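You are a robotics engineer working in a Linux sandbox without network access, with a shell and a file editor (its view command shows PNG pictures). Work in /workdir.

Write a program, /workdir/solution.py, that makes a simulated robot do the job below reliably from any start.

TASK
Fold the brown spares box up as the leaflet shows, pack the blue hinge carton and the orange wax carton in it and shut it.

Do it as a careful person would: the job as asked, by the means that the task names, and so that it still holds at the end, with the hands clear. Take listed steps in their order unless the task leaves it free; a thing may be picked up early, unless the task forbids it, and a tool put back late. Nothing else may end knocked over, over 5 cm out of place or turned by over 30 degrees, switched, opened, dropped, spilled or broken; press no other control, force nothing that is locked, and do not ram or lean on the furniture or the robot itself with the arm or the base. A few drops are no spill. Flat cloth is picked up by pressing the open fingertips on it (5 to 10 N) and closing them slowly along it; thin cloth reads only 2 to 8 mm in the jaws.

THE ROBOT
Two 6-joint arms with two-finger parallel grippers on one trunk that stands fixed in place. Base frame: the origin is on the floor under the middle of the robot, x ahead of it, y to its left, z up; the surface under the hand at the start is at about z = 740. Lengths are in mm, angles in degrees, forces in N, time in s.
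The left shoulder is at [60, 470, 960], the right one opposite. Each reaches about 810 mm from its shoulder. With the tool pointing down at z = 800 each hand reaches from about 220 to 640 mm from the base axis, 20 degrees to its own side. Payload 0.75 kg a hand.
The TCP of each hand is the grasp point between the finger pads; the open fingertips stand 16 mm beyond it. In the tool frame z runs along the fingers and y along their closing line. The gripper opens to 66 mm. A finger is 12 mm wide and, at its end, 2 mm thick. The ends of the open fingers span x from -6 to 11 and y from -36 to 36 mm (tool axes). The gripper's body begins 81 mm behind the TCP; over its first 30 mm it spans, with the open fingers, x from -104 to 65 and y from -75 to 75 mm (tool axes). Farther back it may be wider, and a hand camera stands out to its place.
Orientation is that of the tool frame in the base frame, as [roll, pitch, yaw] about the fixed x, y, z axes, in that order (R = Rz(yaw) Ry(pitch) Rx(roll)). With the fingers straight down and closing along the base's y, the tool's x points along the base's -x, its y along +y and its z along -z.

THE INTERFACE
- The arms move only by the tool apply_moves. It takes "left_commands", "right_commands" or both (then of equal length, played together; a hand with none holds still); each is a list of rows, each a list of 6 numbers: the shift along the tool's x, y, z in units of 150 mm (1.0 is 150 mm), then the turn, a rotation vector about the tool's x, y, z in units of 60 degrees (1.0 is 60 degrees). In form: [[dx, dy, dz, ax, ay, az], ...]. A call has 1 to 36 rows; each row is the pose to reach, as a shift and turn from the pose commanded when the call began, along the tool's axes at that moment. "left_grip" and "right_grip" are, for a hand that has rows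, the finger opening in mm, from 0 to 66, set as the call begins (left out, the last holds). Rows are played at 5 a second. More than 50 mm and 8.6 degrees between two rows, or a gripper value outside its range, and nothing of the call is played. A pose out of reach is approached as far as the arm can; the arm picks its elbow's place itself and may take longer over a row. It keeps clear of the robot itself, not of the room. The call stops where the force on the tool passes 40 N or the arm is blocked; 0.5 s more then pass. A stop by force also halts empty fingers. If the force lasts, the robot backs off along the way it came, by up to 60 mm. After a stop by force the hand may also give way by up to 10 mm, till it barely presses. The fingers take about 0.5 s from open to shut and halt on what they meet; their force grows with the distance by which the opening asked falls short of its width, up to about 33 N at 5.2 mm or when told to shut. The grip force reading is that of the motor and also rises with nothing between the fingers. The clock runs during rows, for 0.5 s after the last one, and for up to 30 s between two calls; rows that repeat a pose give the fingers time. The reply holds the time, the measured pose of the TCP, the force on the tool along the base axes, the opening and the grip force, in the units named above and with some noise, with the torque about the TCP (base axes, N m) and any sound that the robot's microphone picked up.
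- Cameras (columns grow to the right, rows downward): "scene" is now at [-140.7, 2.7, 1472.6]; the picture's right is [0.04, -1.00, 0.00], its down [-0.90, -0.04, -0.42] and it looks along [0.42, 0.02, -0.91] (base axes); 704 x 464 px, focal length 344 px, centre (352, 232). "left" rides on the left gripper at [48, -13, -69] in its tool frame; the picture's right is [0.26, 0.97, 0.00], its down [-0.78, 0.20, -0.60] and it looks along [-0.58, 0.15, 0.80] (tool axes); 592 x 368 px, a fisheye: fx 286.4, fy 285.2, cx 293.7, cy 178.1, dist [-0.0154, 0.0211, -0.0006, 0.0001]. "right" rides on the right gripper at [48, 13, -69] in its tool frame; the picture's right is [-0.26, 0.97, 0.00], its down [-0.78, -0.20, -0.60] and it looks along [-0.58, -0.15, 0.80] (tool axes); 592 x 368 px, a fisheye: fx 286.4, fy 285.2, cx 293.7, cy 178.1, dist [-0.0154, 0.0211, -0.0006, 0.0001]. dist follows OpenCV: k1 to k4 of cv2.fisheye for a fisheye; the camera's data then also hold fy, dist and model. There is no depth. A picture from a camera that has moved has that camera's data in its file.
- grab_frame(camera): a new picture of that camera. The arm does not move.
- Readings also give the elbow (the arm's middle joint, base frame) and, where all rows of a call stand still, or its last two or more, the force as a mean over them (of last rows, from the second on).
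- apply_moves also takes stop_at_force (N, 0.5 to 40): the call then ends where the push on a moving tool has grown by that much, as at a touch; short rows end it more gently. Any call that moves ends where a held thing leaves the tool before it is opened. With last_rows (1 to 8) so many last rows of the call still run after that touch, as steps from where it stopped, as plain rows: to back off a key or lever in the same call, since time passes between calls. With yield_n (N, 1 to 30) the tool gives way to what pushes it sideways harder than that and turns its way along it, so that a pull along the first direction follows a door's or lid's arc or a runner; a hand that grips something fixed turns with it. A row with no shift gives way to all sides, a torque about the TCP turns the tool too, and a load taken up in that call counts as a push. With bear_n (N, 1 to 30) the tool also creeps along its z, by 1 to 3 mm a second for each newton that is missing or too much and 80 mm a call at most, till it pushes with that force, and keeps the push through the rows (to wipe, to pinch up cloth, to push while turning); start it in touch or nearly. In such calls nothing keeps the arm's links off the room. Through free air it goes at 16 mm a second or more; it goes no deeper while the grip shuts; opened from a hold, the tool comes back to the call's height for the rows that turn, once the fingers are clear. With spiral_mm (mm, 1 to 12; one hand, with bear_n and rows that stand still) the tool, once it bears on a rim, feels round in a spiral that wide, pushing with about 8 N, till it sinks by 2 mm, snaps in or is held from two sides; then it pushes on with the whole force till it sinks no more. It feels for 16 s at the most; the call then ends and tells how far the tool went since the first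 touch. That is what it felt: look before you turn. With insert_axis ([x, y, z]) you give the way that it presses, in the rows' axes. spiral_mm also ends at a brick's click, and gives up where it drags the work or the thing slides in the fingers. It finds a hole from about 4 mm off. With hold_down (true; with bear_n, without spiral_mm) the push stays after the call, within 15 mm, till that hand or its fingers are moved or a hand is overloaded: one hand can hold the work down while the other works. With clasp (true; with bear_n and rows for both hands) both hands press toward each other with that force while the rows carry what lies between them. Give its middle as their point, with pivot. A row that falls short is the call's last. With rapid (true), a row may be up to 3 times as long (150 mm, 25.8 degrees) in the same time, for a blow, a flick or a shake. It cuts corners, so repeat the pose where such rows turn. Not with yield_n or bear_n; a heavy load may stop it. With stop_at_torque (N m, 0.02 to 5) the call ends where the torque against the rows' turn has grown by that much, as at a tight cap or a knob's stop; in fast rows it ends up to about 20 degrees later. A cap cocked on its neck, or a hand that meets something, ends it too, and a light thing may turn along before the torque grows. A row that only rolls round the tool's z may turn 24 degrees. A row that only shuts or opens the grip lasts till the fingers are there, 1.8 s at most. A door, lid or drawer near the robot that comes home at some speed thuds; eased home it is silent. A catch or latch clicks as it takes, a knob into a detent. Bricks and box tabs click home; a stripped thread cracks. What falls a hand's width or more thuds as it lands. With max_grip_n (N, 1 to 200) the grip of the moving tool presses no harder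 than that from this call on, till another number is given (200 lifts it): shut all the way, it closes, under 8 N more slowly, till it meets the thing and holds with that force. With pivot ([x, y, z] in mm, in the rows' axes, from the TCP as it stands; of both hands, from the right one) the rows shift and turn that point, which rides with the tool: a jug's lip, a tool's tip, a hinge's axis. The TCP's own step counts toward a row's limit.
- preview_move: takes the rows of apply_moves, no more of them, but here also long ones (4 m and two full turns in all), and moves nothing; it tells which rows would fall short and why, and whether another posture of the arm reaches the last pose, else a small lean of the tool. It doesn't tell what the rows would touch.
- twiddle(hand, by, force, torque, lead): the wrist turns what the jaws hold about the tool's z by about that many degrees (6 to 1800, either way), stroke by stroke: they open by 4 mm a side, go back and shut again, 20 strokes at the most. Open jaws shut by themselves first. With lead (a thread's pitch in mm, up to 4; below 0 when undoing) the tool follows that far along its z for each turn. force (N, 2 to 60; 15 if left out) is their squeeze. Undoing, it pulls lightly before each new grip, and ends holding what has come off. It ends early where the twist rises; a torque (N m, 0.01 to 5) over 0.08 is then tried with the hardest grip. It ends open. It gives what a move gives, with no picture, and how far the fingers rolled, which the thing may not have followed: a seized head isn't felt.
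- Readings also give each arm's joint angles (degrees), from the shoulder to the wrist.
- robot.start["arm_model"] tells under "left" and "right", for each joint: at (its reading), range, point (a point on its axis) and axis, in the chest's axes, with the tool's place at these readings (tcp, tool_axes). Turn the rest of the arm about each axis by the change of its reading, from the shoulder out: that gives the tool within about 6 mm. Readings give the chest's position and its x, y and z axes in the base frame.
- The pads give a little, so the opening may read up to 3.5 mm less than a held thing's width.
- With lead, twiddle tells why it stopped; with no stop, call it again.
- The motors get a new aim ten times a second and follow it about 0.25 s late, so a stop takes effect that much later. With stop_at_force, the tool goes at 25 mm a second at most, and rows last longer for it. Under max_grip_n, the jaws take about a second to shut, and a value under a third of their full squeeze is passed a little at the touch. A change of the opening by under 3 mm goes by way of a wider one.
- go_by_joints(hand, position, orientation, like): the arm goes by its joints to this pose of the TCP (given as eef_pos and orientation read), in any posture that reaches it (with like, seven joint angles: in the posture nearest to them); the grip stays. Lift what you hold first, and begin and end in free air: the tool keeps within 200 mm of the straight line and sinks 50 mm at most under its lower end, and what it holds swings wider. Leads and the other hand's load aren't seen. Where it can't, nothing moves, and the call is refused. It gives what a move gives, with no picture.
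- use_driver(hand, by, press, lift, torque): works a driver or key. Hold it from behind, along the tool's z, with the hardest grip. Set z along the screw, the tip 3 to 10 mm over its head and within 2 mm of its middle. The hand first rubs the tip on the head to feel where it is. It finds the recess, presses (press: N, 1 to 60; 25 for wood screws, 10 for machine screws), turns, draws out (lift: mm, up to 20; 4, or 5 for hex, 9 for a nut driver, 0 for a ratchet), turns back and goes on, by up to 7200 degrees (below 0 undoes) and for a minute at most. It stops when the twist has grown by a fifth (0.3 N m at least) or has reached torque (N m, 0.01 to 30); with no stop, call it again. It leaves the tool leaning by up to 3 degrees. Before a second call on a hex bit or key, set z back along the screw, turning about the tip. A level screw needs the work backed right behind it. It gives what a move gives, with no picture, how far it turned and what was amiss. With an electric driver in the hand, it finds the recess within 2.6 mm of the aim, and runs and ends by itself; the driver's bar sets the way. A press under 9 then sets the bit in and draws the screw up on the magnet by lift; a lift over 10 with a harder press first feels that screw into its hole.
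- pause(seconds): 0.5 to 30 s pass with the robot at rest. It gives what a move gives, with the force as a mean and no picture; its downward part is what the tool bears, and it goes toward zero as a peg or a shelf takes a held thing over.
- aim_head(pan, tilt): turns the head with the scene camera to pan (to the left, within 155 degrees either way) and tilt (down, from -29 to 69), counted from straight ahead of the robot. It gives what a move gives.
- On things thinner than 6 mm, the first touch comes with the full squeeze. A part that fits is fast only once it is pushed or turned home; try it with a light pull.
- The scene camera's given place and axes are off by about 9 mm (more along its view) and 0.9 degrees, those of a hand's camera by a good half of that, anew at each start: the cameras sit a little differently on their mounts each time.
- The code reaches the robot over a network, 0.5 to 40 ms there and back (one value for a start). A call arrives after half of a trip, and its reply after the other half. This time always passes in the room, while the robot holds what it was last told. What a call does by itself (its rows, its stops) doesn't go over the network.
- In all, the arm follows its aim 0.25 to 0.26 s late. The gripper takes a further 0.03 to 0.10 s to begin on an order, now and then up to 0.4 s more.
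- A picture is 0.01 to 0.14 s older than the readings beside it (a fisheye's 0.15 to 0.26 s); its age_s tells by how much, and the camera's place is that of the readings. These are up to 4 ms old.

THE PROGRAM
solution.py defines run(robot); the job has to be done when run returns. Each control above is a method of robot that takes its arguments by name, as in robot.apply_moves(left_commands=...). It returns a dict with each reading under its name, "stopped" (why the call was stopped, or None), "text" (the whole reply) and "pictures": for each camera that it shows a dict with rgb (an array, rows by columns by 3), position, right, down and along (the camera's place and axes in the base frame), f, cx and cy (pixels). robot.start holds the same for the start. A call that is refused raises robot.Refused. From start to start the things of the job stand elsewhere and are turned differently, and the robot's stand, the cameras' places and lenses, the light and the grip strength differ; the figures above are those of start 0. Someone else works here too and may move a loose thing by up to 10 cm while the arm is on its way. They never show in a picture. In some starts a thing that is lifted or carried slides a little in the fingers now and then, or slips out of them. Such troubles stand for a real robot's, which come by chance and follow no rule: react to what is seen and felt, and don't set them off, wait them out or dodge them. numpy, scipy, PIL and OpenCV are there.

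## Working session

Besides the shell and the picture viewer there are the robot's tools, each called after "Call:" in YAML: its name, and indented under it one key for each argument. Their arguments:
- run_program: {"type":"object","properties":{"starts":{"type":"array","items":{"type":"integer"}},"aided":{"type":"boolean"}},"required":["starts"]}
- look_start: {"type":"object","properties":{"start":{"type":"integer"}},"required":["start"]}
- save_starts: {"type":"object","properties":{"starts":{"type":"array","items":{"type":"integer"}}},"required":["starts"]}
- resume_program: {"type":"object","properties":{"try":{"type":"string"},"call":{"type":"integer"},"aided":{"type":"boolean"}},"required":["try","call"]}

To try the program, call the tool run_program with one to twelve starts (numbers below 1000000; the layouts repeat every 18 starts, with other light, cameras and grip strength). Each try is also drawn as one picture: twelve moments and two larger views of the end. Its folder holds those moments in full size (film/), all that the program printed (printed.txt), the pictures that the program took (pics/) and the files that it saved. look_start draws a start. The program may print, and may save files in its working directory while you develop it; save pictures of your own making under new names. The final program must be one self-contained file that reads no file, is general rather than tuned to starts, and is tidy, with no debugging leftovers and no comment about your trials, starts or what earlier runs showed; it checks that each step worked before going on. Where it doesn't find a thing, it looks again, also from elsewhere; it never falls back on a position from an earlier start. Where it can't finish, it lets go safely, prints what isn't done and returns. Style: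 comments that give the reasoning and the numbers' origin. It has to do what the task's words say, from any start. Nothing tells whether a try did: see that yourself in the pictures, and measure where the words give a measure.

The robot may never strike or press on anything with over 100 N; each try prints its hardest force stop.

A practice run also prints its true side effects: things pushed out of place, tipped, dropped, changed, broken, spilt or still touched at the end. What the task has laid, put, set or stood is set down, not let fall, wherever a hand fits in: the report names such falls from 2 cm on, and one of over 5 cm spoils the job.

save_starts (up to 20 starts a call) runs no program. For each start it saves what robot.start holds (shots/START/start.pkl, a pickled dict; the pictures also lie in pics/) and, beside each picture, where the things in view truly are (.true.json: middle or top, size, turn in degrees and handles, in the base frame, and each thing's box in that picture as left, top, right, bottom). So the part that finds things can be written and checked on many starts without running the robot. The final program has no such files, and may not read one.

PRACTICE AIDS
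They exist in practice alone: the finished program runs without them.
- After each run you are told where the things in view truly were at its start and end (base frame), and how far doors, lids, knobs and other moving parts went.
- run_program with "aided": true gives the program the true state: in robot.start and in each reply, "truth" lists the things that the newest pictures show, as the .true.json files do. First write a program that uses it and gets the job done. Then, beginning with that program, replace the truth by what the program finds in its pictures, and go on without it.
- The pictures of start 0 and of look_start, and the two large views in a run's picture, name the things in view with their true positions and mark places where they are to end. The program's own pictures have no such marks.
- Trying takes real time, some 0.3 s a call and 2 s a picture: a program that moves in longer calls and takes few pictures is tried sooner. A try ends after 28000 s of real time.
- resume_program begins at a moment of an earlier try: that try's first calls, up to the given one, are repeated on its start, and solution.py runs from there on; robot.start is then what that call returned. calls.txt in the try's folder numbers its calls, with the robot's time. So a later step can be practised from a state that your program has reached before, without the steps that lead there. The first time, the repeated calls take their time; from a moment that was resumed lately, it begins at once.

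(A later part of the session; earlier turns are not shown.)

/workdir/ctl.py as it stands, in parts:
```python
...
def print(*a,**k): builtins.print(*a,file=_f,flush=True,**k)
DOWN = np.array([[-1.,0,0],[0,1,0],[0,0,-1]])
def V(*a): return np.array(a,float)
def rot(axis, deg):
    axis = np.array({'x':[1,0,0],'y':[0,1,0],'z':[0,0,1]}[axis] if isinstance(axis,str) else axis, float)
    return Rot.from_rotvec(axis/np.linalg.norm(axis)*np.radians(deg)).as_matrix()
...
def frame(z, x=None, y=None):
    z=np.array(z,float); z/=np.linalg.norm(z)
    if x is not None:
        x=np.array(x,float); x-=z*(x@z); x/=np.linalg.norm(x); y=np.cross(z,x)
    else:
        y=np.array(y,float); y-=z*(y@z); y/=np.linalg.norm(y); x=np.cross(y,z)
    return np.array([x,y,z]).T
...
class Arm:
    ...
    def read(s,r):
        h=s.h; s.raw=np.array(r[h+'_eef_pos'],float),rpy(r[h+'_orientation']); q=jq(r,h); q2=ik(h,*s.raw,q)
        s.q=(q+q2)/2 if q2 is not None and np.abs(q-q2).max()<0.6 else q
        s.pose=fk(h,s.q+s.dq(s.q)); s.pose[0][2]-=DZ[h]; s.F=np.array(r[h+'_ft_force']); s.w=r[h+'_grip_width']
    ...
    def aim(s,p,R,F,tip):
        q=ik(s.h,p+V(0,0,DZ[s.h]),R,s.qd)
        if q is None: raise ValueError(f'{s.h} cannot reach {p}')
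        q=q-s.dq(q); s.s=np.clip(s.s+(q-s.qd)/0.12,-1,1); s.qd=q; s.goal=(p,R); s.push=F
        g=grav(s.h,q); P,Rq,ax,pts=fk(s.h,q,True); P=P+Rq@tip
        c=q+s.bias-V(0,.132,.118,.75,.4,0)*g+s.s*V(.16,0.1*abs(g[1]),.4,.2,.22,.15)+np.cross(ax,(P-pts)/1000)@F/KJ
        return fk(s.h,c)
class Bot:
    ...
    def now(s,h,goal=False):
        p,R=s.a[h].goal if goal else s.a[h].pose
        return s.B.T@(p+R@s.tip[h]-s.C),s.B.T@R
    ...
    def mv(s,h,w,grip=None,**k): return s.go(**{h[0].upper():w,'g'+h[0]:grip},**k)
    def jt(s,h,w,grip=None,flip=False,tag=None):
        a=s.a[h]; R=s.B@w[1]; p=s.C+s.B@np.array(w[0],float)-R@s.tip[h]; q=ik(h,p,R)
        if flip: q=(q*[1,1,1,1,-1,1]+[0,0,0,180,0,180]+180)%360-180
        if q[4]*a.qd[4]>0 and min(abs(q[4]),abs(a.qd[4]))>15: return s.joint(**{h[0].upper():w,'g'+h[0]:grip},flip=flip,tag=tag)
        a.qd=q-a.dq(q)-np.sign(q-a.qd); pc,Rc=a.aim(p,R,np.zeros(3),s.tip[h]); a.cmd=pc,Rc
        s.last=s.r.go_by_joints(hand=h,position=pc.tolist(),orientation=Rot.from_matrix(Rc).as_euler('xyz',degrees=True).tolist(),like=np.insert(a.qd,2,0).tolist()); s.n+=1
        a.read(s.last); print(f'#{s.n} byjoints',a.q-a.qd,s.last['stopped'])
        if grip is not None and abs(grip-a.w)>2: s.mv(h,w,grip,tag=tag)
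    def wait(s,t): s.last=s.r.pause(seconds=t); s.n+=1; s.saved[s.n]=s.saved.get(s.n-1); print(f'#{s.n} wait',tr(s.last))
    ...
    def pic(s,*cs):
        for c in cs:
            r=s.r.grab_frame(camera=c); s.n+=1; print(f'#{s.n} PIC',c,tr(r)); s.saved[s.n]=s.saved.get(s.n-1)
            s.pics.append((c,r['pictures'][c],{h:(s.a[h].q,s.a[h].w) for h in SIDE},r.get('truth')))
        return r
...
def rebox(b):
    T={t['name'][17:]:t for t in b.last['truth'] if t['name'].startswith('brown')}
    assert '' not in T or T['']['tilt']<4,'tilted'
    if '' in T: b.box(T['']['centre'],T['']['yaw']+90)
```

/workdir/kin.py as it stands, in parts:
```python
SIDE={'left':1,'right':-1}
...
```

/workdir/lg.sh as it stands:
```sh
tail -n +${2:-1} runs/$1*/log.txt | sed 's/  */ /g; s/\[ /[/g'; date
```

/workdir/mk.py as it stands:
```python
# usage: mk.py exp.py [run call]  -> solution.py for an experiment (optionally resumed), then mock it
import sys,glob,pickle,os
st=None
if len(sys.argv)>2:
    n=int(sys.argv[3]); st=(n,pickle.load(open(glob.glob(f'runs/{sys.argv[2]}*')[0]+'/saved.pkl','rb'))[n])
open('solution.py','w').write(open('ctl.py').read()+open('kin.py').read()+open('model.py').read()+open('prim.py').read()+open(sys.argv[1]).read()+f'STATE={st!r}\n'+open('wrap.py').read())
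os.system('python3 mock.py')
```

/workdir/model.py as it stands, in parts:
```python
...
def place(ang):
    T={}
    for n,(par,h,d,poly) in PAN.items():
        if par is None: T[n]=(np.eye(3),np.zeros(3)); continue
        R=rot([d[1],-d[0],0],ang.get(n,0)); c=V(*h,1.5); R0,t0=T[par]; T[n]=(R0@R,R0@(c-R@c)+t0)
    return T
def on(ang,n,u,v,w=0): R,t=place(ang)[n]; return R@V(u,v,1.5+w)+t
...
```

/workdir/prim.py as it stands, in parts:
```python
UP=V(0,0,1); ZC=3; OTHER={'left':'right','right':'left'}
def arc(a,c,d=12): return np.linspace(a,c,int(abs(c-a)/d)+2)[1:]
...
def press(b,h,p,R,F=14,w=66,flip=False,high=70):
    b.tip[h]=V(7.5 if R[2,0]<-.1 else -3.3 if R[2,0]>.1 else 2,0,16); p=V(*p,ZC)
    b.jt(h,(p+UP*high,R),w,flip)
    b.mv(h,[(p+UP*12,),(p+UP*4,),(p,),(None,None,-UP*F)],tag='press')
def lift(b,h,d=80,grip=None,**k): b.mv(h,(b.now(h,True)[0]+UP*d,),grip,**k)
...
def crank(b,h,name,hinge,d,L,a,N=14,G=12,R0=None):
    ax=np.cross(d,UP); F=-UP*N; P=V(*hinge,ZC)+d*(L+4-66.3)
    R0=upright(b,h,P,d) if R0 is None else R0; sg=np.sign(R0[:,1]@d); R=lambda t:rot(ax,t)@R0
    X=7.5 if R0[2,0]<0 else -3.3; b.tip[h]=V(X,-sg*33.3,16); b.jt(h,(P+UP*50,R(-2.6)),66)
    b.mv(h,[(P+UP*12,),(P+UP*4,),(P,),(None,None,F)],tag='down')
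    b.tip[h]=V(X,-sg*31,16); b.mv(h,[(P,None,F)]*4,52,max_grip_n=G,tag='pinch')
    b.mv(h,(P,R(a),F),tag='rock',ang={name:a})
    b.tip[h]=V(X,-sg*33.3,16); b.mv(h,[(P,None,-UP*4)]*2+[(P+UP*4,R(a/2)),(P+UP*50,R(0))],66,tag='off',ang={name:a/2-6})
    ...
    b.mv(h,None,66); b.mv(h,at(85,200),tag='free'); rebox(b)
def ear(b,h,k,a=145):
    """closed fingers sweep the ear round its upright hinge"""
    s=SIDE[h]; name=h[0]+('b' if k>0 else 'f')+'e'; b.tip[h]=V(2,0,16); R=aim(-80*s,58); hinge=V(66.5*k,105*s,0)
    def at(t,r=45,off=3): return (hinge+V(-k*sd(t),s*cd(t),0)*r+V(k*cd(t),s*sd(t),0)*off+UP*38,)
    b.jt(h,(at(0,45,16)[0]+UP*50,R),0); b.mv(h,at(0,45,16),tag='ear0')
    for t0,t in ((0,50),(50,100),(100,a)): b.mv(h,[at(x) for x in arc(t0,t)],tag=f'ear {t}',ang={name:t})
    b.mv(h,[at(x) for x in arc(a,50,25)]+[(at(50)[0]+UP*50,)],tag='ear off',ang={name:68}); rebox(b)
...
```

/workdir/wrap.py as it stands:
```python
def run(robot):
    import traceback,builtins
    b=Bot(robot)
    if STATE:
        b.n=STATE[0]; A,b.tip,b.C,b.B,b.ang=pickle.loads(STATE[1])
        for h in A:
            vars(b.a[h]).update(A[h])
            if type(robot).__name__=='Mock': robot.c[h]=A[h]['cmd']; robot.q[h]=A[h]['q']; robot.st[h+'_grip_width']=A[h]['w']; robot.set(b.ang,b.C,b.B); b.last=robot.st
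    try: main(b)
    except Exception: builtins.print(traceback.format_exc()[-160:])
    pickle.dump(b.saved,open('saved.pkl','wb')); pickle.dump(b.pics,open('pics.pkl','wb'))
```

Call:
resume_program:
  try: "030_start3"
  call: 36
  aided: true

```text
start 3: the program ran to its end; ended at 146 s after 45 calls; force stops 0; side effects: spares box left inner is still touched; picture: runs/031_start3/film.png
truly, at the start (base frame, mm): brown spares box middle [304.0, 30.0, 741.0], turned -93.0 degrees; blue hinge carton middle [433.0, 365.0, 749.0], turned 136.0 degrees; brown spares box inside top [308.0, 30.0, 743.0], turned -93.0 degrees; orange wax carton middle [458.0, -264.0, 749.0], turned 51.0 degrees; brown spares box left wall top middle [314.0, 205.0, 741.0], turned to 0.0 degrees (shut 90.0, open 0.0); brown spares box left outer wall middle [312.0, 170.0, 741.0], turned to 0.0 degrees (shut 90.0, open 0.0); brown spares box left back ear middle [408.0, 159.0, 741.0], turned to 0.0 degrees (shut 90.0, open 0.0); brown spares box left inner wall middle [316.0, 239.0, 741.0], turned to 0.0 degrees (shut 90.0, open 0.0); brown spares box right outer wall middle [296.0, -110.0, 741.0], turned to 0.0 degrees (shut 90.0, open 0.0); brown spares box right back ear middle [392.0, -110.0, 741.0], turned to 0.0 degrees (shut 90.0, open 0.0); brown spares box right wall top middle [294.0, -144.0, 741.0], turned to 0.0 degrees (shut 90.0, open 0.0); brown spares box right inner wall middle [292.0, -179.0, 741.0], turned to 0.0 degrees (shut 90.0, open 0.0); brown spares box right front ear middle [199.0, -99.0, 741.0], turned to -0.0 degrees (shut 90.0, open 0.0); brown spares box left front ear middle [215.0, 170.0, 741.0], turned to -0.0 degrees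 (shut 90.0, open 0.0); brown spares box left lid wing middle [507.0, 139.0, 741.0], turned to 0.0 degrees (shut 90.0, open 0.0); brown spares box back wall middle [402.0, 24.0, 741.0], turned to -0.0 degrees (shut 90.0, open 0.0)
truly, at the end (base frame, mm): brown spares box middle [359.0, 21.0, 742.0], turned -74.0 degrees; blue hinge carton middle [397.0, 451.0, 749.0], turned -180.0 degrees; brown spares box inside top [363.0, 22.0, 743.0], turned -74.0 degrees; orange wax carton middle [517.0, -289.0, 749.0], turned 90.0 degrees; brown spares box left inner wall middle [302.0, 222.0, 741.0], turned to 0.8 degrees (shut 90.0, open 0.0); brown spares box left wall top middle [312.0, 189.0, 741.0], turned to -0.7 degrees (shut 90.0, open 0.0); brown spares box left outer wall middle [321.0, 156.0, 742.0], turned to -0.1 degrees (shut 90.0, open 0.0); brown spares box left back ear middle [393.0, 171.0, 771.0], turned to -1.1 degrees (shut 90.0, open 0.0); brown spares box right lid wing middle [479.0, -70.0, 869.0], turned to 0.5 degrees (shut 90.0, open 0.0); brown spares box left front ear middle [245.0, 126.0, 771.0], turned to -24.5 degrees (shut 90.0, open 0.0); brown spares box right back ear middle [467.0, -88.0, 771.0], turned to -1.7 degrees (shut 90.0, open 0.0); brown spares box left lid wing middle [413.0, 162.0, 869.0], turned to 0.2 degrees (shut 90.0, open 0.0); brown spares box right inner wall middle [417.0, -180.0, 743.0], turned to 0.9 degrees (shut 90.0, open 0.0); brown spares box right wall top middle [407.0, -147.0, 742.0], turned to 1.1 degrees (shut 90.0, open 0.0); brown spares box right outer wall middle [398.0, -113.0, 742.0], turned to 0.0 degrees (shut 90.0, open 0.0); brown spares box back wall middle [429.0, 41.0, 773.0], turned to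 78.8 degrees (shut 90.0, open 0.0)
truly, parts that move: brown spares box left wall top turns from 90 (shut) to 0 (open) degrees: 0 at the start, -0.8 to 0.8 on the way, -0.7 at the end; brown spares box left outer wall turns from 90 (shut) to 0 (open) degrees: 0 at the start, -0.1 to 1.7 on the way, -0.1 at the end; brown spares box left back ear turns from 90 (shut) to 0 (open) degrees: 0 at the start, -8.5 to 0.2 on the way, -1.1 at the end; brown spares box left inner wall turns from 90 (shut) to 0 (open) degrees: 0 at the start, 0 to 0.9 on the way, 0.8 at the end; brown spares box right outer wall turns from 90 (shut) to 0 (open) degrees: 0 at the start, -3.5 to 0.2 on the way, 0 at the end; brown spares box right back ear turns from 90 (shut) to 0 (open) degrees: 0 at the start, -9.3 to 33.1 on the way, -1.7 at the end; brown spares box right wall top turns from 90 (shut) to 0 (open) degrees: 0 at the start, -0.1 to 2.1 on the way, 1.1 at the end; brown spares box right inner wall turns from 90 (shut) to 0 (open) degrees: 0 at the start, 0 to 1 on the way, 0.9 at the end
```

```bash
cd /workdir && sh lg.sh 031
```

```text
#37 holder off L [31.4 108.6 62.2] e[1.4 -1.4 2.2] F[3 -8 -9] w0.0 box 314,23,742 y19 t0 bw=21 rbe=12 
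#39 down R [-88.5 -107.2 2.1] e[-0.5 -1.5 -0.9] F[1 1 24] w66.0 box 314,23,742 y19 t0 bw=21 
#40 pinch R [-88.5 -106.4 2.2] e[-0.5 -0.7 -0.8] F[-7 -5 20] w58.3 box 314,23,742 y19 t0 bw=21 
#41 rock R [-88.6 -105.6 2.6] e[-0.6 0.1 -0.4] F[-7 -7 22] w58.3 box 314,23,742 y19 t0 bw=21 rfe=32 
#42 off R [-87.7 -106.6 52.5] e[0.3 -0.9 -0.5] F[10 6 -5] w66.0 box 314,23,742 y19 t0 bw=21 rfe=8 
#44 at ear R [-98.4 -137.2 3.3] e[-1.7 -1.2 -2. ] F[-3 -2 5] w66.0 box 314,23,741 y19 t0 bw=21 rfe=8 
#45 ear R [-97.8 -137.3 2.9] e[-1.1 -1.3 -2.4] F[-5 -3 7] w54.0 box 315,24,741 y19 t0 bw=21 rfe=8 
#46 drag R [-94.9 -135.8 7. ] e[1.8 0.2 -0.3] F[-7 -7 2] w54.0 box 352,22,744 y13 t2 bw=20 fw=-2 rbe=12 rfe=7 
#48 press L [10.1 64.7 3.8] e[-1.9 -0.3 0.8] F[-6 11 28] w0.0 box 353,22,742 y13 t0 bw=20 rbe=12 rfe=13 
#49 rock R [-76.4 -136.5 30.9] e[1.2 -2.5 -0.7] F[-16 -10 2] w54.0 box 353,21,741 y13 t0 bw=20 fw=50 rbe=12 rfe=22 
#50 relax R [-89. -135.9 21.1] e[1.4 -1.9 -1.8] F[13 8 -8] w54.0 box 353,21,741 y13 t0 bw=20 fw=22 rbe=12 rfe=20 
#52 off R [-69.9 -129.3 78. ] e[-1.8 -1.6 -0.2] F[1 2 -7] w66.0 box 354,21,741 y13 t0 bw=20 fw=22 rbe=12 rfe=11 
#54 hook R [-129.5 -50.7 6.9] e[-1.5 -0.7 0.9] F[-5 -5 6] w65.8 box 354,21,741 y13 t0 bw=20 fw=22 rfe=11 
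#55 fw 50 R [-108. -50.3 31. ] e[0.2 -0.3 -0.4] F[-7 -1 -7] w66.0 box 354,21,741 y13 t0 bw=20 fw=48 rbe=12 rfe=11 
#56 fw 90 R [-67.2 -46.6 42.6] e[0.8 3.4 0.6] F[-15 -6 5] w66.0 box 354,21,741 y13 t0 bw=20 fw=91 rbe=12 rfe=11 
#57 fw 110 R [-51.3 -49.4 44.2] e[0.4 0.6 -2.4] F[-16 -6 3] w66.0 box 361,22,741 y16 t0 bw=20 fw=99 rbe=12 rfe=11 
#58 fw 130 R [-38.3 -48.9 42.2] e[-5.4 1.1 -1.6] F[-15 -7 5] w66.0 box 362,23,742 y17 t0 bw=20 fw=117 rbe=12 rfe=7 row=-2 rwt=2 
#59 fw 160 R [-22.3 -47.8 29. ] e[-6.1 2.2 7.6] F[-20 -15 25] w66.0 box 363,23,741 y17 t0 bw=20 fw=144 lfe=-17 rbe=12 rfe=-18 
#60 wait box 363,23,741 y17 t0 bw=20 fw=154 lfe=-55 rbe=12 rfe=-55 
#61 free R [-98.3 -80.2 89.6] e[1.7 -0.2 -0.4] F[9 8 -7] w66.0 box 363,23,741 y17 t0 bw=20 fw=85 lfe=-24 rfe=-24 
#62 holder off L [9. 66.5 46.5] e[-3. 1.5 -3.5] F[1 -2 -7] w0.0 box 363,23,742 y17 t0 bw=20 fw=85 lfe=-24 rfe=-24 
#65 press L [14.7 199.6 3.9] e[-0.3 -0.4 0.9] F[-6 8 28] w0.0 box 363,23,742 y17 t0 bw=20 lfe=-24 rbe=12 
#68 fork R [195.6 -115.2 55.7] e[-0.4 4.8 -0.3] F[-15 -3 7] w66.0 box 363,23,742 y17 t0 bw=20 lfe=-24 rbe=12 
#70 clamp R [184.8 -120.8 82. ] e[1.8 -1.8 -0.1] F[-8 0 5] w2.2 box 363,23,745 y17 t2 bw=28 lfe=-24 low=2 l=3 rbe=12 rlw=14 row=-2 
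#71 bw 56 R [142.4 -123.1 119.7] e[0.1 -3.4 -1.4] F[19 3 -11] w2.2 box 362,23,743 y17 t1 bw=52 lfe=-24 l=4 rbe=12 rlw=10 row=-2 
#72 bw 90 R [67.9 -124.7 138.7] e[1.7 -4.7 -4.3] F[15 -1 -8] w2.4 box 362,22,742 y17 t0 lfe=-24 l=6 rbe=12 rlw=2 
#73 bw 110 R [21.5 -123.9 132.4] e[1.6 -3.9 -2.7] F[14 0 -6] w2.4 box 362,22,742 y17 t0 lfe=-24 l=5 rbe=12 rfe=-24 rlw=-3 row=-2 
#74 bw 130 R [-19.8 -123. 110.1] e[1.6 -3.4 -2.4] F[11 -1 -7] w2.4 box 362,22,743 y17 t1 lfe=-24 rbe=6 rfe=-24 rlw=-8 row=-4 rwt=2 
#75 bw 149 R [-47.7 -123.6 80.3] e[4. -4.4 0.7] F[9 -1 -5] w2.9 box 360,21,741 y16 t0 lbe=-4 lfe=-24 rbe=-3 rfe=-24 rlw=-10 
#76 PIC scene box 360,21,741 y16 t0 lbe=-4 lfe=-24 l=14 rbe=-3 rfe=-24 rlw=-10 
#77 wait box 359,21,742 y16 t0 lbe=-8 lfe=-24 l=11 rbe=-9 rfe=-24 rlw=-11 
#78 85 R [80.1 -124.2 141. ] e[2.1 -4.2 -1.5] F[-13 -2 5] w2.4 box 359,21,743 y16 t1 bw=80 lfe=-24 l=3 rbe=-2 
#79 R [81.2 -123.4 142.8] e[3.3 -3.4 0.3] F[-12 0 6] w65.5 box 359,21,742 y16 t0 bw=79 lfe=-24 rbe=-2 
#80 free R [76.5 -201.1 143.8] e[1.7 -1.2 1. ] F[14 -1 -10] w65.5 box 359,21,742 y16 t0 bw=79 lfe=-24 rbe=-2 
#81 PIC scene box 359,21,742 y16 t0 bw=79 lfe=-24 rbe=-2 
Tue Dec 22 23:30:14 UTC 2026
```

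View /workdir/runs/031_start3/film.png

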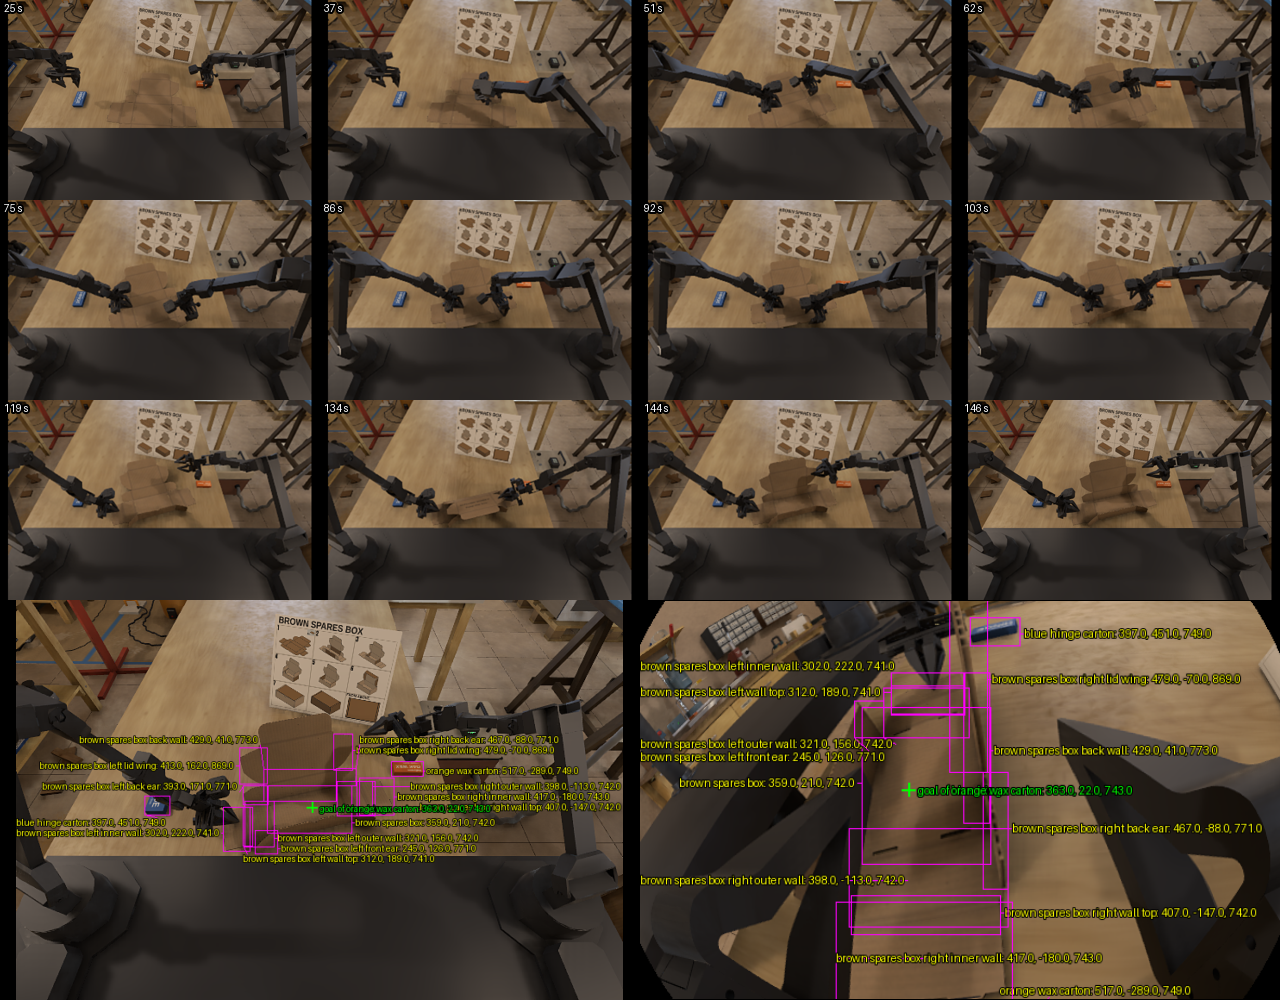

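```bash
cd /workdir && python3 - <<'E'
s=open('prim.py').read()
s=s[:s.index('def ear(b')]+'''def unpress(b,h,d=60):
    p=b.now(h,True)[0]; b.mv(h,[(None,),(p+UP*9,),(p+UP*d,)],tag=None)
def ear(b,h,k,a=155):
    """closed fingers sweep the ear round its upright hinge"""
    s=SIDE[h]; wall='bw' if k>0 else 'fw'; name=h[0]+wall[0]+'e'; b.tip[h]=V(2,0,16); R=aim(-80*s,58); W=b.ang[wall]; t0=b.ang.get(name,0)
    def at(t,r=45,off=3,F=0):
        A={wall:W,name:t}; return (on(A,name,k*(66.5+33),s*(105+r),-1.5-off),None,place(A)[name][0][:,2]*F)
    p=at(t0,45,16)[0]
    b.jt(h,(p+V(0,45*s,45),R),0); b.mv(h,(p,),tag='ear0')
    for t0,t in ((t0,50),(50,100),(100,a)): b.mv(h,[at(x,F=2) for x in arc(t0,t)],tag=f'ear {t}',ang={name:t})
    b.wait(2)
    b.mv(h,[at(x) for x in arc(a,65,25)]+[(at(65)[0]+V(0,20*s,50),)],tag='ear off',ang={name:80}); rebox(b)
def side(b,h):
    s=SIDE[h]; c=h[0]; u=-15
    Rt=lambda lean:rot('x',-s*lean)@frame(-UP,x=V(1,0,0))
    crank(b,h,c+'iw',(0,178.1*s),V(0,s,0),61.6,50); rebox(b)
'''
open('prim.py','w').write(s)
E
cat > e6.py <<'E'
def main(b):
    rebox(b); b.ang=dict(fw=85,bw=79,lfe=-24,rfe=-24)
    unpress(b,'left',90); press(b,'left',(-5,65),aim(-90,52),w=0,F=17,high=90)
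    ear(b,'right',1); ear(b,'right',-1)
    side(b,'right')
E
Q=1 python3 mk.py e6.py 031 81
```

```text
#82 None | l[27, 8, 137, 71, 35, -121]
#83 None | l[49, 19, 117, 58, 18, -82]
#84 press | l[49, 33, 117, 107, 17, -133]
#86 None | r[24, 42, 77, 42, 56, -90]
#87 ear0 | r[29, 48, 74, 43, 50, -89] | r.d405-rlw 1
#88 ear 50 | r[32, 40, 88, 47, 44, -92] | r.f+-rbe -1@18
#89 ear 100 | r[37, 40, 89, 47, 42, -88] | r.rail-rlw -1
#90 ear 155 | r[39, 45, 78, 43, 44, -80] | r.rail-l 0 | r.rail-rlw -1
#92 ear off | r[31, 33, 90, 44, 49, -88]
#93 None | r[31, 14, 127, 58, 36, -107]
#94 ear0 | r[39, 24, 124, 70, 29, -113] | r.f--rfe -1@28
#95 ear 50 | r[35, 30, 109, 57, 35, -102]
#96 ear 100 | r[39, 33, 103, 54, 35, -94]
#97 ear 155 | r[45, 33, 104, 55, 32, -91] | r.f+-fw -1@48 | r.f+-rfe -1@26
#99 ear off | r[33, 24, 108, 49, 41, -93]
#100 None | r[36, 33, 92, 8, 54, 20]
#101 down | r[36, 39, 93, 8, 47, 19] | r.f--table -0
#102 pinch | r[37, 39, 93, 8, 47, 20]
#103 rock | r[55, 61, 58, -32, 96, 48] | r.f+-rfe -1@67 | r.f+-rbe -1@71 | r.rail-rfe 7 | r.cam-fw 6 | r.cam-rfe 3 | r.d405-l -1 | r.d405-rlw -1 | HANDS 27 d405 wrist
#104 off | r[37, 33, 91, 5, 55, 23]
mock ok 23 calls 0 pics 41 s
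```

```bash
cd /workdir && python3 - <<'E'
s=open('prim.py').read()
s=s.replace("R=aim(-80*s,58); W=","R=aim(-(50 if k>0 else 105)*s,58); W=")
s=s[:s.index('def side(b')]+'''def side_crank(b,h):
    s=SIDE[h]; crank(b,h,h[0]+'iw',(-12,178.1*s),V(0,s,0),61.6,42,R0=frame(-UP,x=V(1,0,0))); rebox(b)
'''
open('prim.py','w').write(s)
E
cat > e6.py <<'E'
def main(b):
    rebox(b); b.ang=dict(fw=85,bw=79,lfe=-24,rfe=-24)
    side_crank(b,'right')
    unpress(b,'left',90); side_crank(b,'left'); press(b,'left',(-5,65),aim(-90,52),w=0,F=17,high=90)
    ear(b,'right',1); ear(b,'right',-1)
E
Q=1 python3 mk.py e6.py 031 81
```

```text
#83 None | r[36, 32, 94, 8, 53, -160]
#84 down | r[36, 38, 94, 8, 46, -160] | r.f+-table -0
#85 pinch | r[37, 38, 94, 8, 46, -160]
#86 rock | r[53, 55, 67, -27, 87, -132]
#87 off | r[38, 32, 93, 5, 55, -157]
#88 None | l[27, 8, 137, 71, 35, -121]
#89 None | l[47, 16, 123, -1, 39, -119]
#90 down | l[47, 24, 124, -1, 30, -120] | l.f--table -0
#91 pinch | l[47, 24, 124, -1, 31, -120]
#92 rock | l[56, 47, 84, -15, 90, -105]
#93 off | l[48, 16, 121, -3, 43, -117]
#95 None | l[49, 19, 117, 58, 18, -82]
#96 press | l[49, 33, 117, 107, 17, -133]
#97 None | r[28, 34, 92, 41, 33, -63]
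#98 ear0 | r[34, 41, 89, 42, 27, -61] | r.f+-rbe -1@22 | r.d405-l 7 | r.d405-rlw 2
#99 ear 50 | r[37, 34, 100, 47, 22, -64] | r.f+-rbe -1@19
#100 ear 100 | r[42, 34, 100, 42, 20, -55] | r.f+-rbe -1@15
#101 ear 155 | r[45, 40, 90, 33, 23, -43] | r.rail-rlw -1
#103 ear off | r[36, 26, 102, 39, 27, -56]
#104 None | r[30, 21, 116, 47, 52, -119]
#105 ear0 | r[36, 29, 113, 52, 45, -120] | r.f--rfe -1@24
#106 ear 50 | r[33, 36, 97, 46, 53, -113] | r.f--rfe -1@18
#107 ear 100 | r[37, 40, 90, 45, 54, -108]
#108 ear 155 | r[42, 39, 91, 46, 51, -105] | r.f+-rfe -1@24
#110 ear off | r[32, 31, 95, 42, 59, -109]
mock ok 29 calls 0 pics 57 s
```

```bash
cd /workdir && python3 - <<'E'
s=open('prim.py').read()
s=s.replace("R=aim(-(50 if k>0 else 105)*s,58); W=","R=lambda t:aim(-s*np.interp(t,[0,155],[95,45] if k>0 else [75,115]),45); W=")
s=s.replace("-1.5-off),None,place","-1.5-off),R(t),place").replace("(p+V(0,45*s,45),R),0)","(p+V(0,45*s,45),R(t0)),0)")
open('prim.py','w').write(s)
E
Q=1 python3 mk.py e6.py 031 81 | tail -14
```

```text
#96 press | l[49, 33, 117, 107, 17, -133]
#97 None | r[20, 50, 66, 52, 72, -109]
#98 ear0 | r[24, 56, 64, 55, 66, -109]
#99 ear 50 | r[28, 41, 94, 69, 45, -114] | r.f+-rbe -1@16
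#100 ear 100 | r[36, 36, 104, 88, 28, -114]
#101 ear 155 | r[45, 38, 101, 108, 11, -114]
#103 ear off | r[27, 32, 100, 68, 44, -107]
#104 None | r[26, 17, 133, 86, 40, -134]
#105 ear0 | r[34, 26, 130, 102, 36, -146]
#106 ear 50 | r[29, 35, 108, 73, 47, -127]
#107 ear 100 | r[32, 41, 94, 62, 56, -121]
#108 ear 155 | r[37, 46, 85, 56, 64, -122]
#110 ear off | r[27, 29, 105, 63, 54, -119]
mock ok 29 calls 0 pics 56 s
```

Call:
resume_program:
  try: "031_start3"
  call: 81
  aided: true

```text
start 3: the program ran to its end; ended at 209 s after 29 calls; force stops 0; side effects: spares box is still touched; picture: runs/032_start3/film.png
truly, at the start (base frame, mm): brown spares box middle [304.0, 30.0, 741.0], turned -93.0 degrees; blue hinge carton middle [433.0, 365.0, 749.0], turned 136.0 degrees; brown spares box inside top [308.0, 30.0, 743.0], turned -93.0 degrees; orange wax carton middle [458.0, -264.0, 749.0], turned 51.0 degrees; brown spares box left wall top middle [314.0, 205.0, 741.0], turned to 0.0 degrees (shut 90.0, open 0.0); brown spares box left outer wall middle [312.0, 170.0, 741.0], turned to 0.0 degrees (shut 90.0, open 0.0); brown spares box left back ear middle [408.0, 159.0, 741.0], turned to 0.0 degrees (shut 90.0, open 0.0); brown spares box left inner wall middle [316.0, 239.0, 741.0], turned to 0.0 degrees (shut 90.0, open 0.0); brown spares box right outer wall middle [296.0, -110.0, 741.0], turned to 0.0 degrees (shut 90.0, open 0.0); brown spares box right back ear middle [392.0, -110.0, 741.0], turned to 0.0 degrees (shut 90.0, open 0.0); brown spares box right wall top middle [294.0, -144.0, 741.0], turned to 0.0 degrees (shut 90.0, open 0.0); brown spares box right inner wall middle [292.0, -179.0, 741.0], turned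 to 0.0 degrees (shut 90.0, open 0.0); brown spares box right front ear middle [199.0, -99.0, 741.0], turned to -0.0 degrees (shut 90.0, open 0.0); brown spares box left front ear middle [215.0, 170.0, 741.0], turned to -0.0 degrees (shut 90.0, open 0.0); brown spares box left lid wing middle [507.0, 139.0, 741.0], turned to 0.0 degrees (shut 90.0, open 0.0); brown spares box back wall middle [402.0, 24.0, 741.0], turned to -0.0 degrees (shut 90.0, open 0.0)
truly, at the end (base frame, mm): brown spares box middle [362.0, 18.0, 741.0], turned -74.0 degrees; blue hinge carton middle [397.0, 451.0, 749.0], turned -180.0 degrees; brown spares box inside top [366.0, 19.0, 743.0], turned -74.0 degrees; orange wax carton middle [517.0, -289.0, 749.0], turned 90.0 degrees; brown spares box left outer wall middle [324.0, 153.0, 742.0], turned to 0.1 degrees (shut 90.0, open 0.0); brown spares box right front ear middle [349.0, -95.0, 777.0], turned to 88.6 degrees (shut 90.0, open 0.0); brown spares box front wall middle [292.0, -2.0, 772.0], turned to 78.8 degrees (shut 90.0, open 0.0); brown spares box left front ear middle [244.0, 122.0, 769.0], turned to -24.4 degrees (shut 90.0, open 0.0); brown spares box right outer wall middle [400.0, -117.0, 742.0], turned to 0.1 degrees (shut 90.0, open 0.0); brown spares box right wall top middle [409.0, -150.0, 742.0], turned to -0.7 degrees (shut 90.0, open 0.0); brown spares box left back ear middle [399.0, 169.0, 770.0], turned to -1.0 degrees (shut 90.0, open 0.0); brown spares box right inner wall middle [418.0, -182.0, 750.0], turned to 16.7 degrees (shut 90.0, open 0.0); brown spares box back wall middle [436.0, 39.0, 771.0], turned to 69.9 degrees (shut 90.0, open 0.0); brown spares box left wall top middle [314.0, 186.0,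 742.0], turned to -0.5 degrees (shut 90.0, open 0.0); brown spares box right back ear middle [438.0, -72.0, 780.0], turned to 85.5 degrees (shut 90.0, open 0.0); brown spares box left inner wall middle [305.0, 218.0, 750.0], turned to 16.4 degrees (shut 90.0, open 0.0)
truly, parts that move: brown spares box left wall top turns from 90 (shut) to 0 (open) degrees: 0 at the start, -0.8 to 0.8 on the way, -0.5 at the end; brown spares box left outer wall turns from 90 (shut) to 0 (open) degrees: 0 at the start, -0.1 to 1.7 on the way, 0.1 at the end; brown spares box left back ear turns from 90 (shut) to 0 (open) degrees: 0 at the start, -8.5 to 0.2 on the way, -1 at the end; brown spares box left inner wall turns from 90 (shut) to 0 (open) degrees: 0 at the start, 0 to 43.7 on the way, 16.4 at the end; brown spares box right outer wall turns from 90 (shut) to 0 (open) degrees: 0 at the start, -3.5 to 0.2 on the way, 0.1 at the end; brown spares box right back ear turns from 90 (shut) to 0 (open) degrees: 0 at the start, -9.3 to 153.6 on the way, 85.5 at the end; brown spares box right wall top turns from 90 (shut) to 0 (open) degrees: 0 at the start, -0.7 to 2.1 on the way, -0.7 at the end; brown spares box right inner wall turns from 90 (shut) to 0 (open) degrees: 0 at the start, 0 to 44.4 on the way, 16.7 at the end
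```

```bash
cd /workdir && sh lg.sh 032
```

```text
#84 down R [-11.8 -177.1 2.1] e[0.2 0.3 -0.9] F[1 -1 23] w65.5 box 359,21,742 y16 t0 lfe=-24 rbe=-2 rfe=-24 
#85 pinch R [-11.6 -177.9 2.1] e[0.4 -0.5 -0.9] F[-4 -3 20] w62.4 box 359,21,742 y16 t0 lfe=-24 rbe=-2 rfe=-24 
#86 rock R [-10.9 -178.5 2.2] e[1.1 -1.1 -0.8] F[-8 -6 22] w57.8 box 359,21,742 y16 t0 lfe=-24 rbe=-2 rfe=-24 riw=44 
#87 off R [-11. -178.2 52.7] e[1. -0.8 -0.3] F[14 6 -5] w66.0 box 359,21,742 y16 t0 lfe=-24 rbe=-2 rfe=-24 riw=17 
#90 down L [-13.3 180.1 3.5] e[-1.3 2.7 0.5] F[-1 4 21] w65.8 box 360,21,742 y16 t0 lfe=-24 rbe=-2 rfe=-24 riw=17 
#91 pinch L [-13.5 178.6 3.6] e[-1.5 1.2 0.6] F[-2 2 19] w57.6 box 360,21,742 y16 t0 lfe=-24 rbe=-2 rfe=-24 riw=17 
#92 rock L [-13. 176.8 3.5] e[-1. -0.6 0.5] F[-5 12 24] w57.4 box 360,21,742 y16 t0 lfe=-24 liw=44 rbe=-2 rfe=-24 riw=17 
#93 off L [-12.2 176.5 52.5] e[-0.2 -0.9 -0.5] F[4 -9 -4] w66.0 box 361,20,741 y16 t0 lfe=-24 liw=16 rbe=-2 rfe=-24 riw=17 
#96 press L [-5.6 64.2 3.4] e[-0.6 -0.8 0.4] F[-5 12 29] w0.0 box 361,19,741 y16 t0 bw=78 fw=85 lfe=-24 liw=16 rbe=-2 rfe=-24 riw=17 
#98 ear0 R [88.2 -147.2 28.7] e[-1.8 2.8 -1.8] F[-13 -2 5] w0.0 box 361,19,741 y16 t0 bw=78 fw=85 lfe=-24 liw=16 riw=17 
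#99 ear 50 R [39.1 -135.3 38.9] e[-2.7 2.1 -1. ] F[14 1 -8] w0.0 box 361,19,741 y16 t0 bw=85 fw=85 lfe=-24 rbe=57 rfe=-24 riw=17 
#100 ear 100 R [26.1 -99.4 41.9] e[-2.4 2.2 -0.6] F[11 3 -9] w0.0 box 361,19,741 y16 t0 bw=80 fw=85 lfe=-24 rbe=106 rfe=-24 riw=17 
#101 ear 155 R [52.3 -68. 38.8] e[2.1 -1.8 0.5] F[-7 -6 6] w0.0 box 361,19,741 y16 t0 bw=72 fw=85 lfe=-24 liw=16 rbe=153 
#102 wait box 361,18,741 y16 t0 bw=72 fw=85 lfe=-24 liw=16 rbe=154 
#103 ear off R [34.7 -147.2 91.3] e[0.1 0.9 0. ] F[10 3 -8] w0.0 box 362,18,741 y16 t0 bw=70 fw=85 lfe=-24 rbe=86 rfe=-24 riw=17 
#105 ear0 R [-104.6 -136.6 33.2] e[-1. 2.4 1.8] F[-6 -3 5] w0.0 box 362,18,741 y16 t0 bw=70 fw=85 lfe=-24 liw=16 rbe=86 rfe=-24 riw=17 
#106 ear 50 R [-38. -137. 39.4] e[-0.1 0.4 2.2] F[-10 -2 5] w0.0 box 362,18,741 y16 t0 bw=70 fw=88 lfe=-24 liw=16 rbe=86 rfe=51 riw=17 
#107 ear 100 R [-27.5 -99.5 40.1] e[-3.1 2.2 1.8] F[-9 -4 5] w0.0 box 362,18,741 y16 t0 bw=70 fw=88 lfe=-24 liw=16 rbe=86 rfe=106 riw=17 
#108 ear 155 R [-51.3 -63.6 36.4] e[-4.9 2.5 -0. ] F[-11 -4 4] w0.0 box 362,18,741 y16 t0 bw=70 fw=79 lfe=-24 liw=16 rbe=86 rfe=159 riw=17 
#109 wait box 362,18,741 y16 t0 bw=70 fw=79 lfe=-24 liw=16 rbe=86 rfe=159 riw=17 
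#110 ear off R [-31.7 -147.7 87.1] e[-1. 0.4 -0.7] F[7 3 -7] w0.0 box 362,18,741 y16 t0 bw=70 fw=79 lfe=-24 liw=16 rbe=86 rfe=89 riw=17 
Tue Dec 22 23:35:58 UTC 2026
```

```bash
cd /workdir && cat >> prim.py <<'E'
def side(b,h,u=-12):
    s=SIDE[h]; c=h[0]; R=lambda el:rot('x',s*(el-90))@frame(-UP,x=V(1,0,0)); W=48
    A=lambda o,t:{c+'ow':o,c+'wt':max(0,t-17)/2,c+'iw':min(t,(t+17)/2)}
    P=lambda v,z:V(u,s*v,z)
    b.tip[h]=V(2,0,16); b.jt(h,(P(256,60),R(45)),0)
    b.mv(h,[(P(250,15),),(P(246,4),),(P(229,4),)],tag='hook')
    b.mv(h,[(P(224,15),None,V(0,-2*s,1)),(P(217,34),None,V(0,-2*s,2))],step=10,tag='lift',ang=A(12,24))
    b.tip[h]=V(2,s*(W/2+1),16); b.mv(h,None,W,tag='open',ang=A(24,24))
    def at(o,t,el,r=42,F=3):
        a=A(o,t); n=place(a)[c+'iw'][0][:,2]; return (on(a,c+'iw',u,s*(178.1+r),-2),R(el),n*F)
    b.mv(h,[at(o,24,45+(o-24)/4,F=2.5) for o in arc(24,60)],tag='60',ang=A(60,24))
    b.mv(h,[at(o,24,45+(o-24)/4,F=2.5) for o in arc(60,90)],tag='90',ang=A(90,24))
    b.mv(h,[at(90,t,62,F=5) for t in arc(24,60)],tag='b60',ang=A(90,60))
    b.mv(h,[at(90,t,66,F=5) for t in arc(60,90)],tag='b90',ang=A(90,90))
    b.mv(h,[at(90,t,70,F=5) for t in arc(90,120)],tag='b120',ang=A(90,120))
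    b.tip[h]=V(2,0,16)
    b.mv(h,(P(92,31),R(80),-UP*4),36,tag='w36',ang=A(90,140))
    b.mv(h,(P(99,25),R(86),-UP*3),22,tag='w22',ang=A(90,160))
    r=b.mv(h,(P(105,22),R(90),-UP*3),10,tag='w10',ang=A(90,175))
    r=b.mv(h,None,0,tag='w0'); print(r['text'][-300:])
    b.mv(h,None,30,tag='open'); lift(b,h,70); b.pic(h)
E
cat > e6.py <<'E'
def main(b):
    rebox(b); b.ang.update(fw=79,bw=70,rfe=89,rbe=86,riw=17,liw=17)
    b.mv('right',None,0,max_grip_n=200)
    side(b,'right')
E
Q=1 python3 mk.py e6.py 032 110
```

```text
#111  | r[27, 28, 107, 64, 53, -120]
#114 None | r[11, 33, 106, 60, 59, 140]
#115 hook | r[15, 41, 105, 66, 53, 135]
#116 lift | r[17, 36, 106, 64, 54, 139]
#117 open | r[17, 36, 106, 64, 54, 139] | r.f--riw -1@19
#118 60 | r[27, 27, 103, 52, 51, 162]
MOCK call 9 right jump [ 35.  27.  98.  44.  50. 175.] [  38.   28.   95.   40.   49. -179.]
#119 90 | r[37, 28, 96, 40, 50, -178]
MOCK call 10 right limit [  41.   31.   93.   40.   47. -176.]
#120 b60 | r[40, 31, 94, 40, 47, -176]
#121 b90 | r[42, 34, 92, 34, 46, -171] | r.f+-row -1@50
#122 b120 | r[43, 36, 91, 29, 45, -167]
#123 w36 | r[47, 39, 86, 16, 50, -154] | r.f--riw -1@19
#124 w22 | r[48, 41, 83, 9, 54, -148]
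#125 w10 | r[49, 42, 81, 5, 56, -145] | r.f--riw -1@16
#126 w0 | r[49, 42, 81, 5, 56, -145] | r.f+-row -1@34 | r.f--riw -1@40
#127 open | r[49, 42, 81, 5, 56, -145]
#128  | r[49, 35, 79, 5, 66, -145]
mock ok 19 calls 1 pics 25 s
```

```bash
cd /workdir && python3 - <<'E'
s=open('prim.py').read()
s=s.replace("R=lambda el:rot('x',s*(el-90))@frame(-UP,x=V(1,0,0)); W=48","R=lambda el:rot('y',-np.interp(el,[45,60],[0,20]))@rot('x',s*(el-90))@DOWN; W=48")
s=s.replace("b.tip[h]=V(2,s*(W/2+1),16)","b.tip[h]=V(2,-s*(W/2+1),16)")
open('prim.py','w').write(s)
E
Q=1 python3 mk.py e6.py 032 110
```

```text
#111  | r[27, 28, 107, 64, 53, -120]
#112 None | r[11, 33, 105, 59, 59, -39]
#113 hook | r[15, 41, 104, 65, 54, -45]
#114 lift | r[17, 37, 105, 64, 55, -40]
#115 open | r[17, 37, 105, 64, 55, -40] | r.f+-riw -1@19
#116 60 | r[28, 24, 111, 61, 40, -33]
#117 90 | r[40, 21, 110, 50, 25, -16]
#118 b60 | r[43, 25, 108, 49, 22, -13]
#119 b90 | r[46, 28, 106, 38, 19, -1] | r.f--row -1@50
#120 b120 | r[47, 30, 106, 26, 18, 11]
#121 w36 | r[51, 32, 102, -4, 23, 43] | r.f+-riw -1@18
#122 w22 | r[53, 34, 100, -14, 29, 54]
#123 w10 | r[54, 35, 98, -18, 33, 58] | r.f+-riw -1@15
#124 w0 | r[54, 35, 98, -18, 33, 58] | r.f+-riw -1@17 | r.f--row -1@34
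#125 open | r[54, 35, 98, -18, 33, 58]
#126  | r[54, 27, 96, -14, 42, 53]
mock ok 17 calls 1 pics 18 s
```

Call:
resume_program:
  try: "032_start3"
  call: 110
  aided: true

```text
start 3: the program ran to its end; ended at 233 s after 17 calls; force stops 3, the hardest at 40 N; side effects: none; picture: runs/033_start3/film.png
truly, at the start (base frame, mm): brown spares box middle [304.0, 30.0, 741.0], turned -93.0 degrees; blue hinge carton middle [433.0, 365.0, 749.0], turned 136.0 degrees; brown spares box inside top [308.0, 30.0, 743.0], turned -93.0 degrees; orange wax carton middle [458.0, -264.0, 749.0], turned 51.0 degrees; brown spares box left wall top middle [314.0, 205.0, 741.0], turned to 0.0 degrees (shut 90.0, open 0.0); brown spares box left outer wall middle [312.0, 170.0, 741.0], turned to 0.0 degrees (shut 90.0, open 0.0); brown spares box left back ear middle [408.0, 159.0, 741.0], turned to 0.0 degrees (shut 90.0, open 0.0); brown spares box left inner wall middle [316.0, 239.0, 741.0], turned to 0.0 degrees (shut 90.0, open 0.0); brown spares box right outer wall middle [296.0, -110.0, 741.0], turned to 0.0 degrees (shut 90.0, open 0.0); brown spares box right back ear middle [392.0, -110.0, 741.0], turned to 0.0 degrees (shut 90.0, open 0.0); brown spares box right wall top middle [294.0, -144.0, 741.0], turned to 0.0 degrees (shut 90.0, open 0.0); brown spares box right inner wall middle [292.0, -179.0, 741.0], turned to 0.0 degrees (shut 90.0, open 0.0); brown spares box right front ear middle [199.0, -99.0, 741.0], turned to -0.0 degrees (shut 90.0, open 0.0); brown spares box left front ear middle [215.0, 170.0, 741.0], turned to -0.0 degrees (shut 90.0, open 0.0); brown spares box left lid wing middle [507.0, 139.0, 741.0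], turned to 0.0 degrees (shut 90.0, open 0.0); brown spares box back wall middle [402.0, 24.0, 741.0], turned to -0.0 degrees (shut 90.0, open 0.0)
truly, at the end (base frame, mm): brown spares box middle [365.0, 40.0, 741.0], turned -73.0 degrees; blue hinge carton middle [397.0, 451.0, 749.0], turned -180.0 degrees; brown spares box inside top [369.0, 41.0, 743.0], turned -73.0 degrees; orange wax carton middle [517.0, -289.0, 749.0], turned 90.0 degrees; brown spares box front wall middle [296.0, 19.0, 772.0], turned to 79.1 degrees (shut 90.0, open 0.0); brown spares box right inner wall middle [406.0, -95.0, 824.0], turned to 60.4 degrees (shut 90.0, open 0.0); brown spares box left outer wall middle [324.0, 174.0, 742.0], turned to 0.1 degrees (shut 90.0, open 0.0); brown spares box back wall middle [437.0, 62.0, 772.0], turned to 72.9 degrees (shut 90.0, open 0.0); brown spares box left front ear middle [246.0, 142.0, 769.0], turned to -24.1 degrees (shut 90.0, open 0.0); brown spares box right lid wing middle [500.0, -45.0, 865.0], turned to 0.5 degrees (shut 90.0, open 0.0); brown spares box right wall top middle [408.0, -104.0, 793.0], turned to 1.5 degrees (shut 90.0, open 0.0); brown spares box left back ear middle [398.0, 191.0, 770.0], turned to -1.0 degrees (shut 90.0, open 0.0); brown spares box left wall top middle [314.0, 207.0, 742.0], turned to -0.5 degrees (shut 90.0, open 0.0); brown spares box right front ear middle [354.0, -74.0, 777.0], turned to 88.6 degrees (shut 90.0, open 0.0); brown spares box right back ear middle [441.0, -49.0, 779.0], turned to 85.6 degrees (shut 90.0, open 0.0); brown spares box right outer wall middle [402.0, -83.0, 766.0], turned to 50.5 degrees (shut 90.0, open 0.0)
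truly, parts that move: brown spares box left wall top turns from 90 (shut) to 0 (open) degrees: 0 at the start, -0.7 to 0.5 on the way, -0.5 at the end; brown spares box left outer wall turns from 90 (shut) to 0 (open) degrees: 0 at the start, -0.1 to 0.3 on the way, 0.1 at the end; brown spares box left back ear turns from 90 (shut) to 0 (open) degrees: 0 at the start, -1.1 to 0 on the way, -1 at the end; brown spares box left inner wall turns from 90 (shut) to 0 (open) degrees: 0 at the start, 0 to 43.7 on the way, 16.4 at the end; brown spares box right outer wall turns from 90 (shut) to 0 (open) degrees: 0 at the start, -0.1 to 92.4 on the way, 50.5 at the end; brown spares box right back ear turns from 90 (shut) to 0 (open) degrees: 0 at the start, -1.7 to 153.6 on the way, 85.6 at the end; brown spares box right wall top turns from 90 (shut) to 0 (open) degrees: 0 at the start, -0.7 to 14.4 on the way, 1.5 at the end; brown spares box right inner wall turns from 90 (shut) to 0 (open) degrees: 0 at the start, 0 to 103.5 on the way, 60.4 at the end
```

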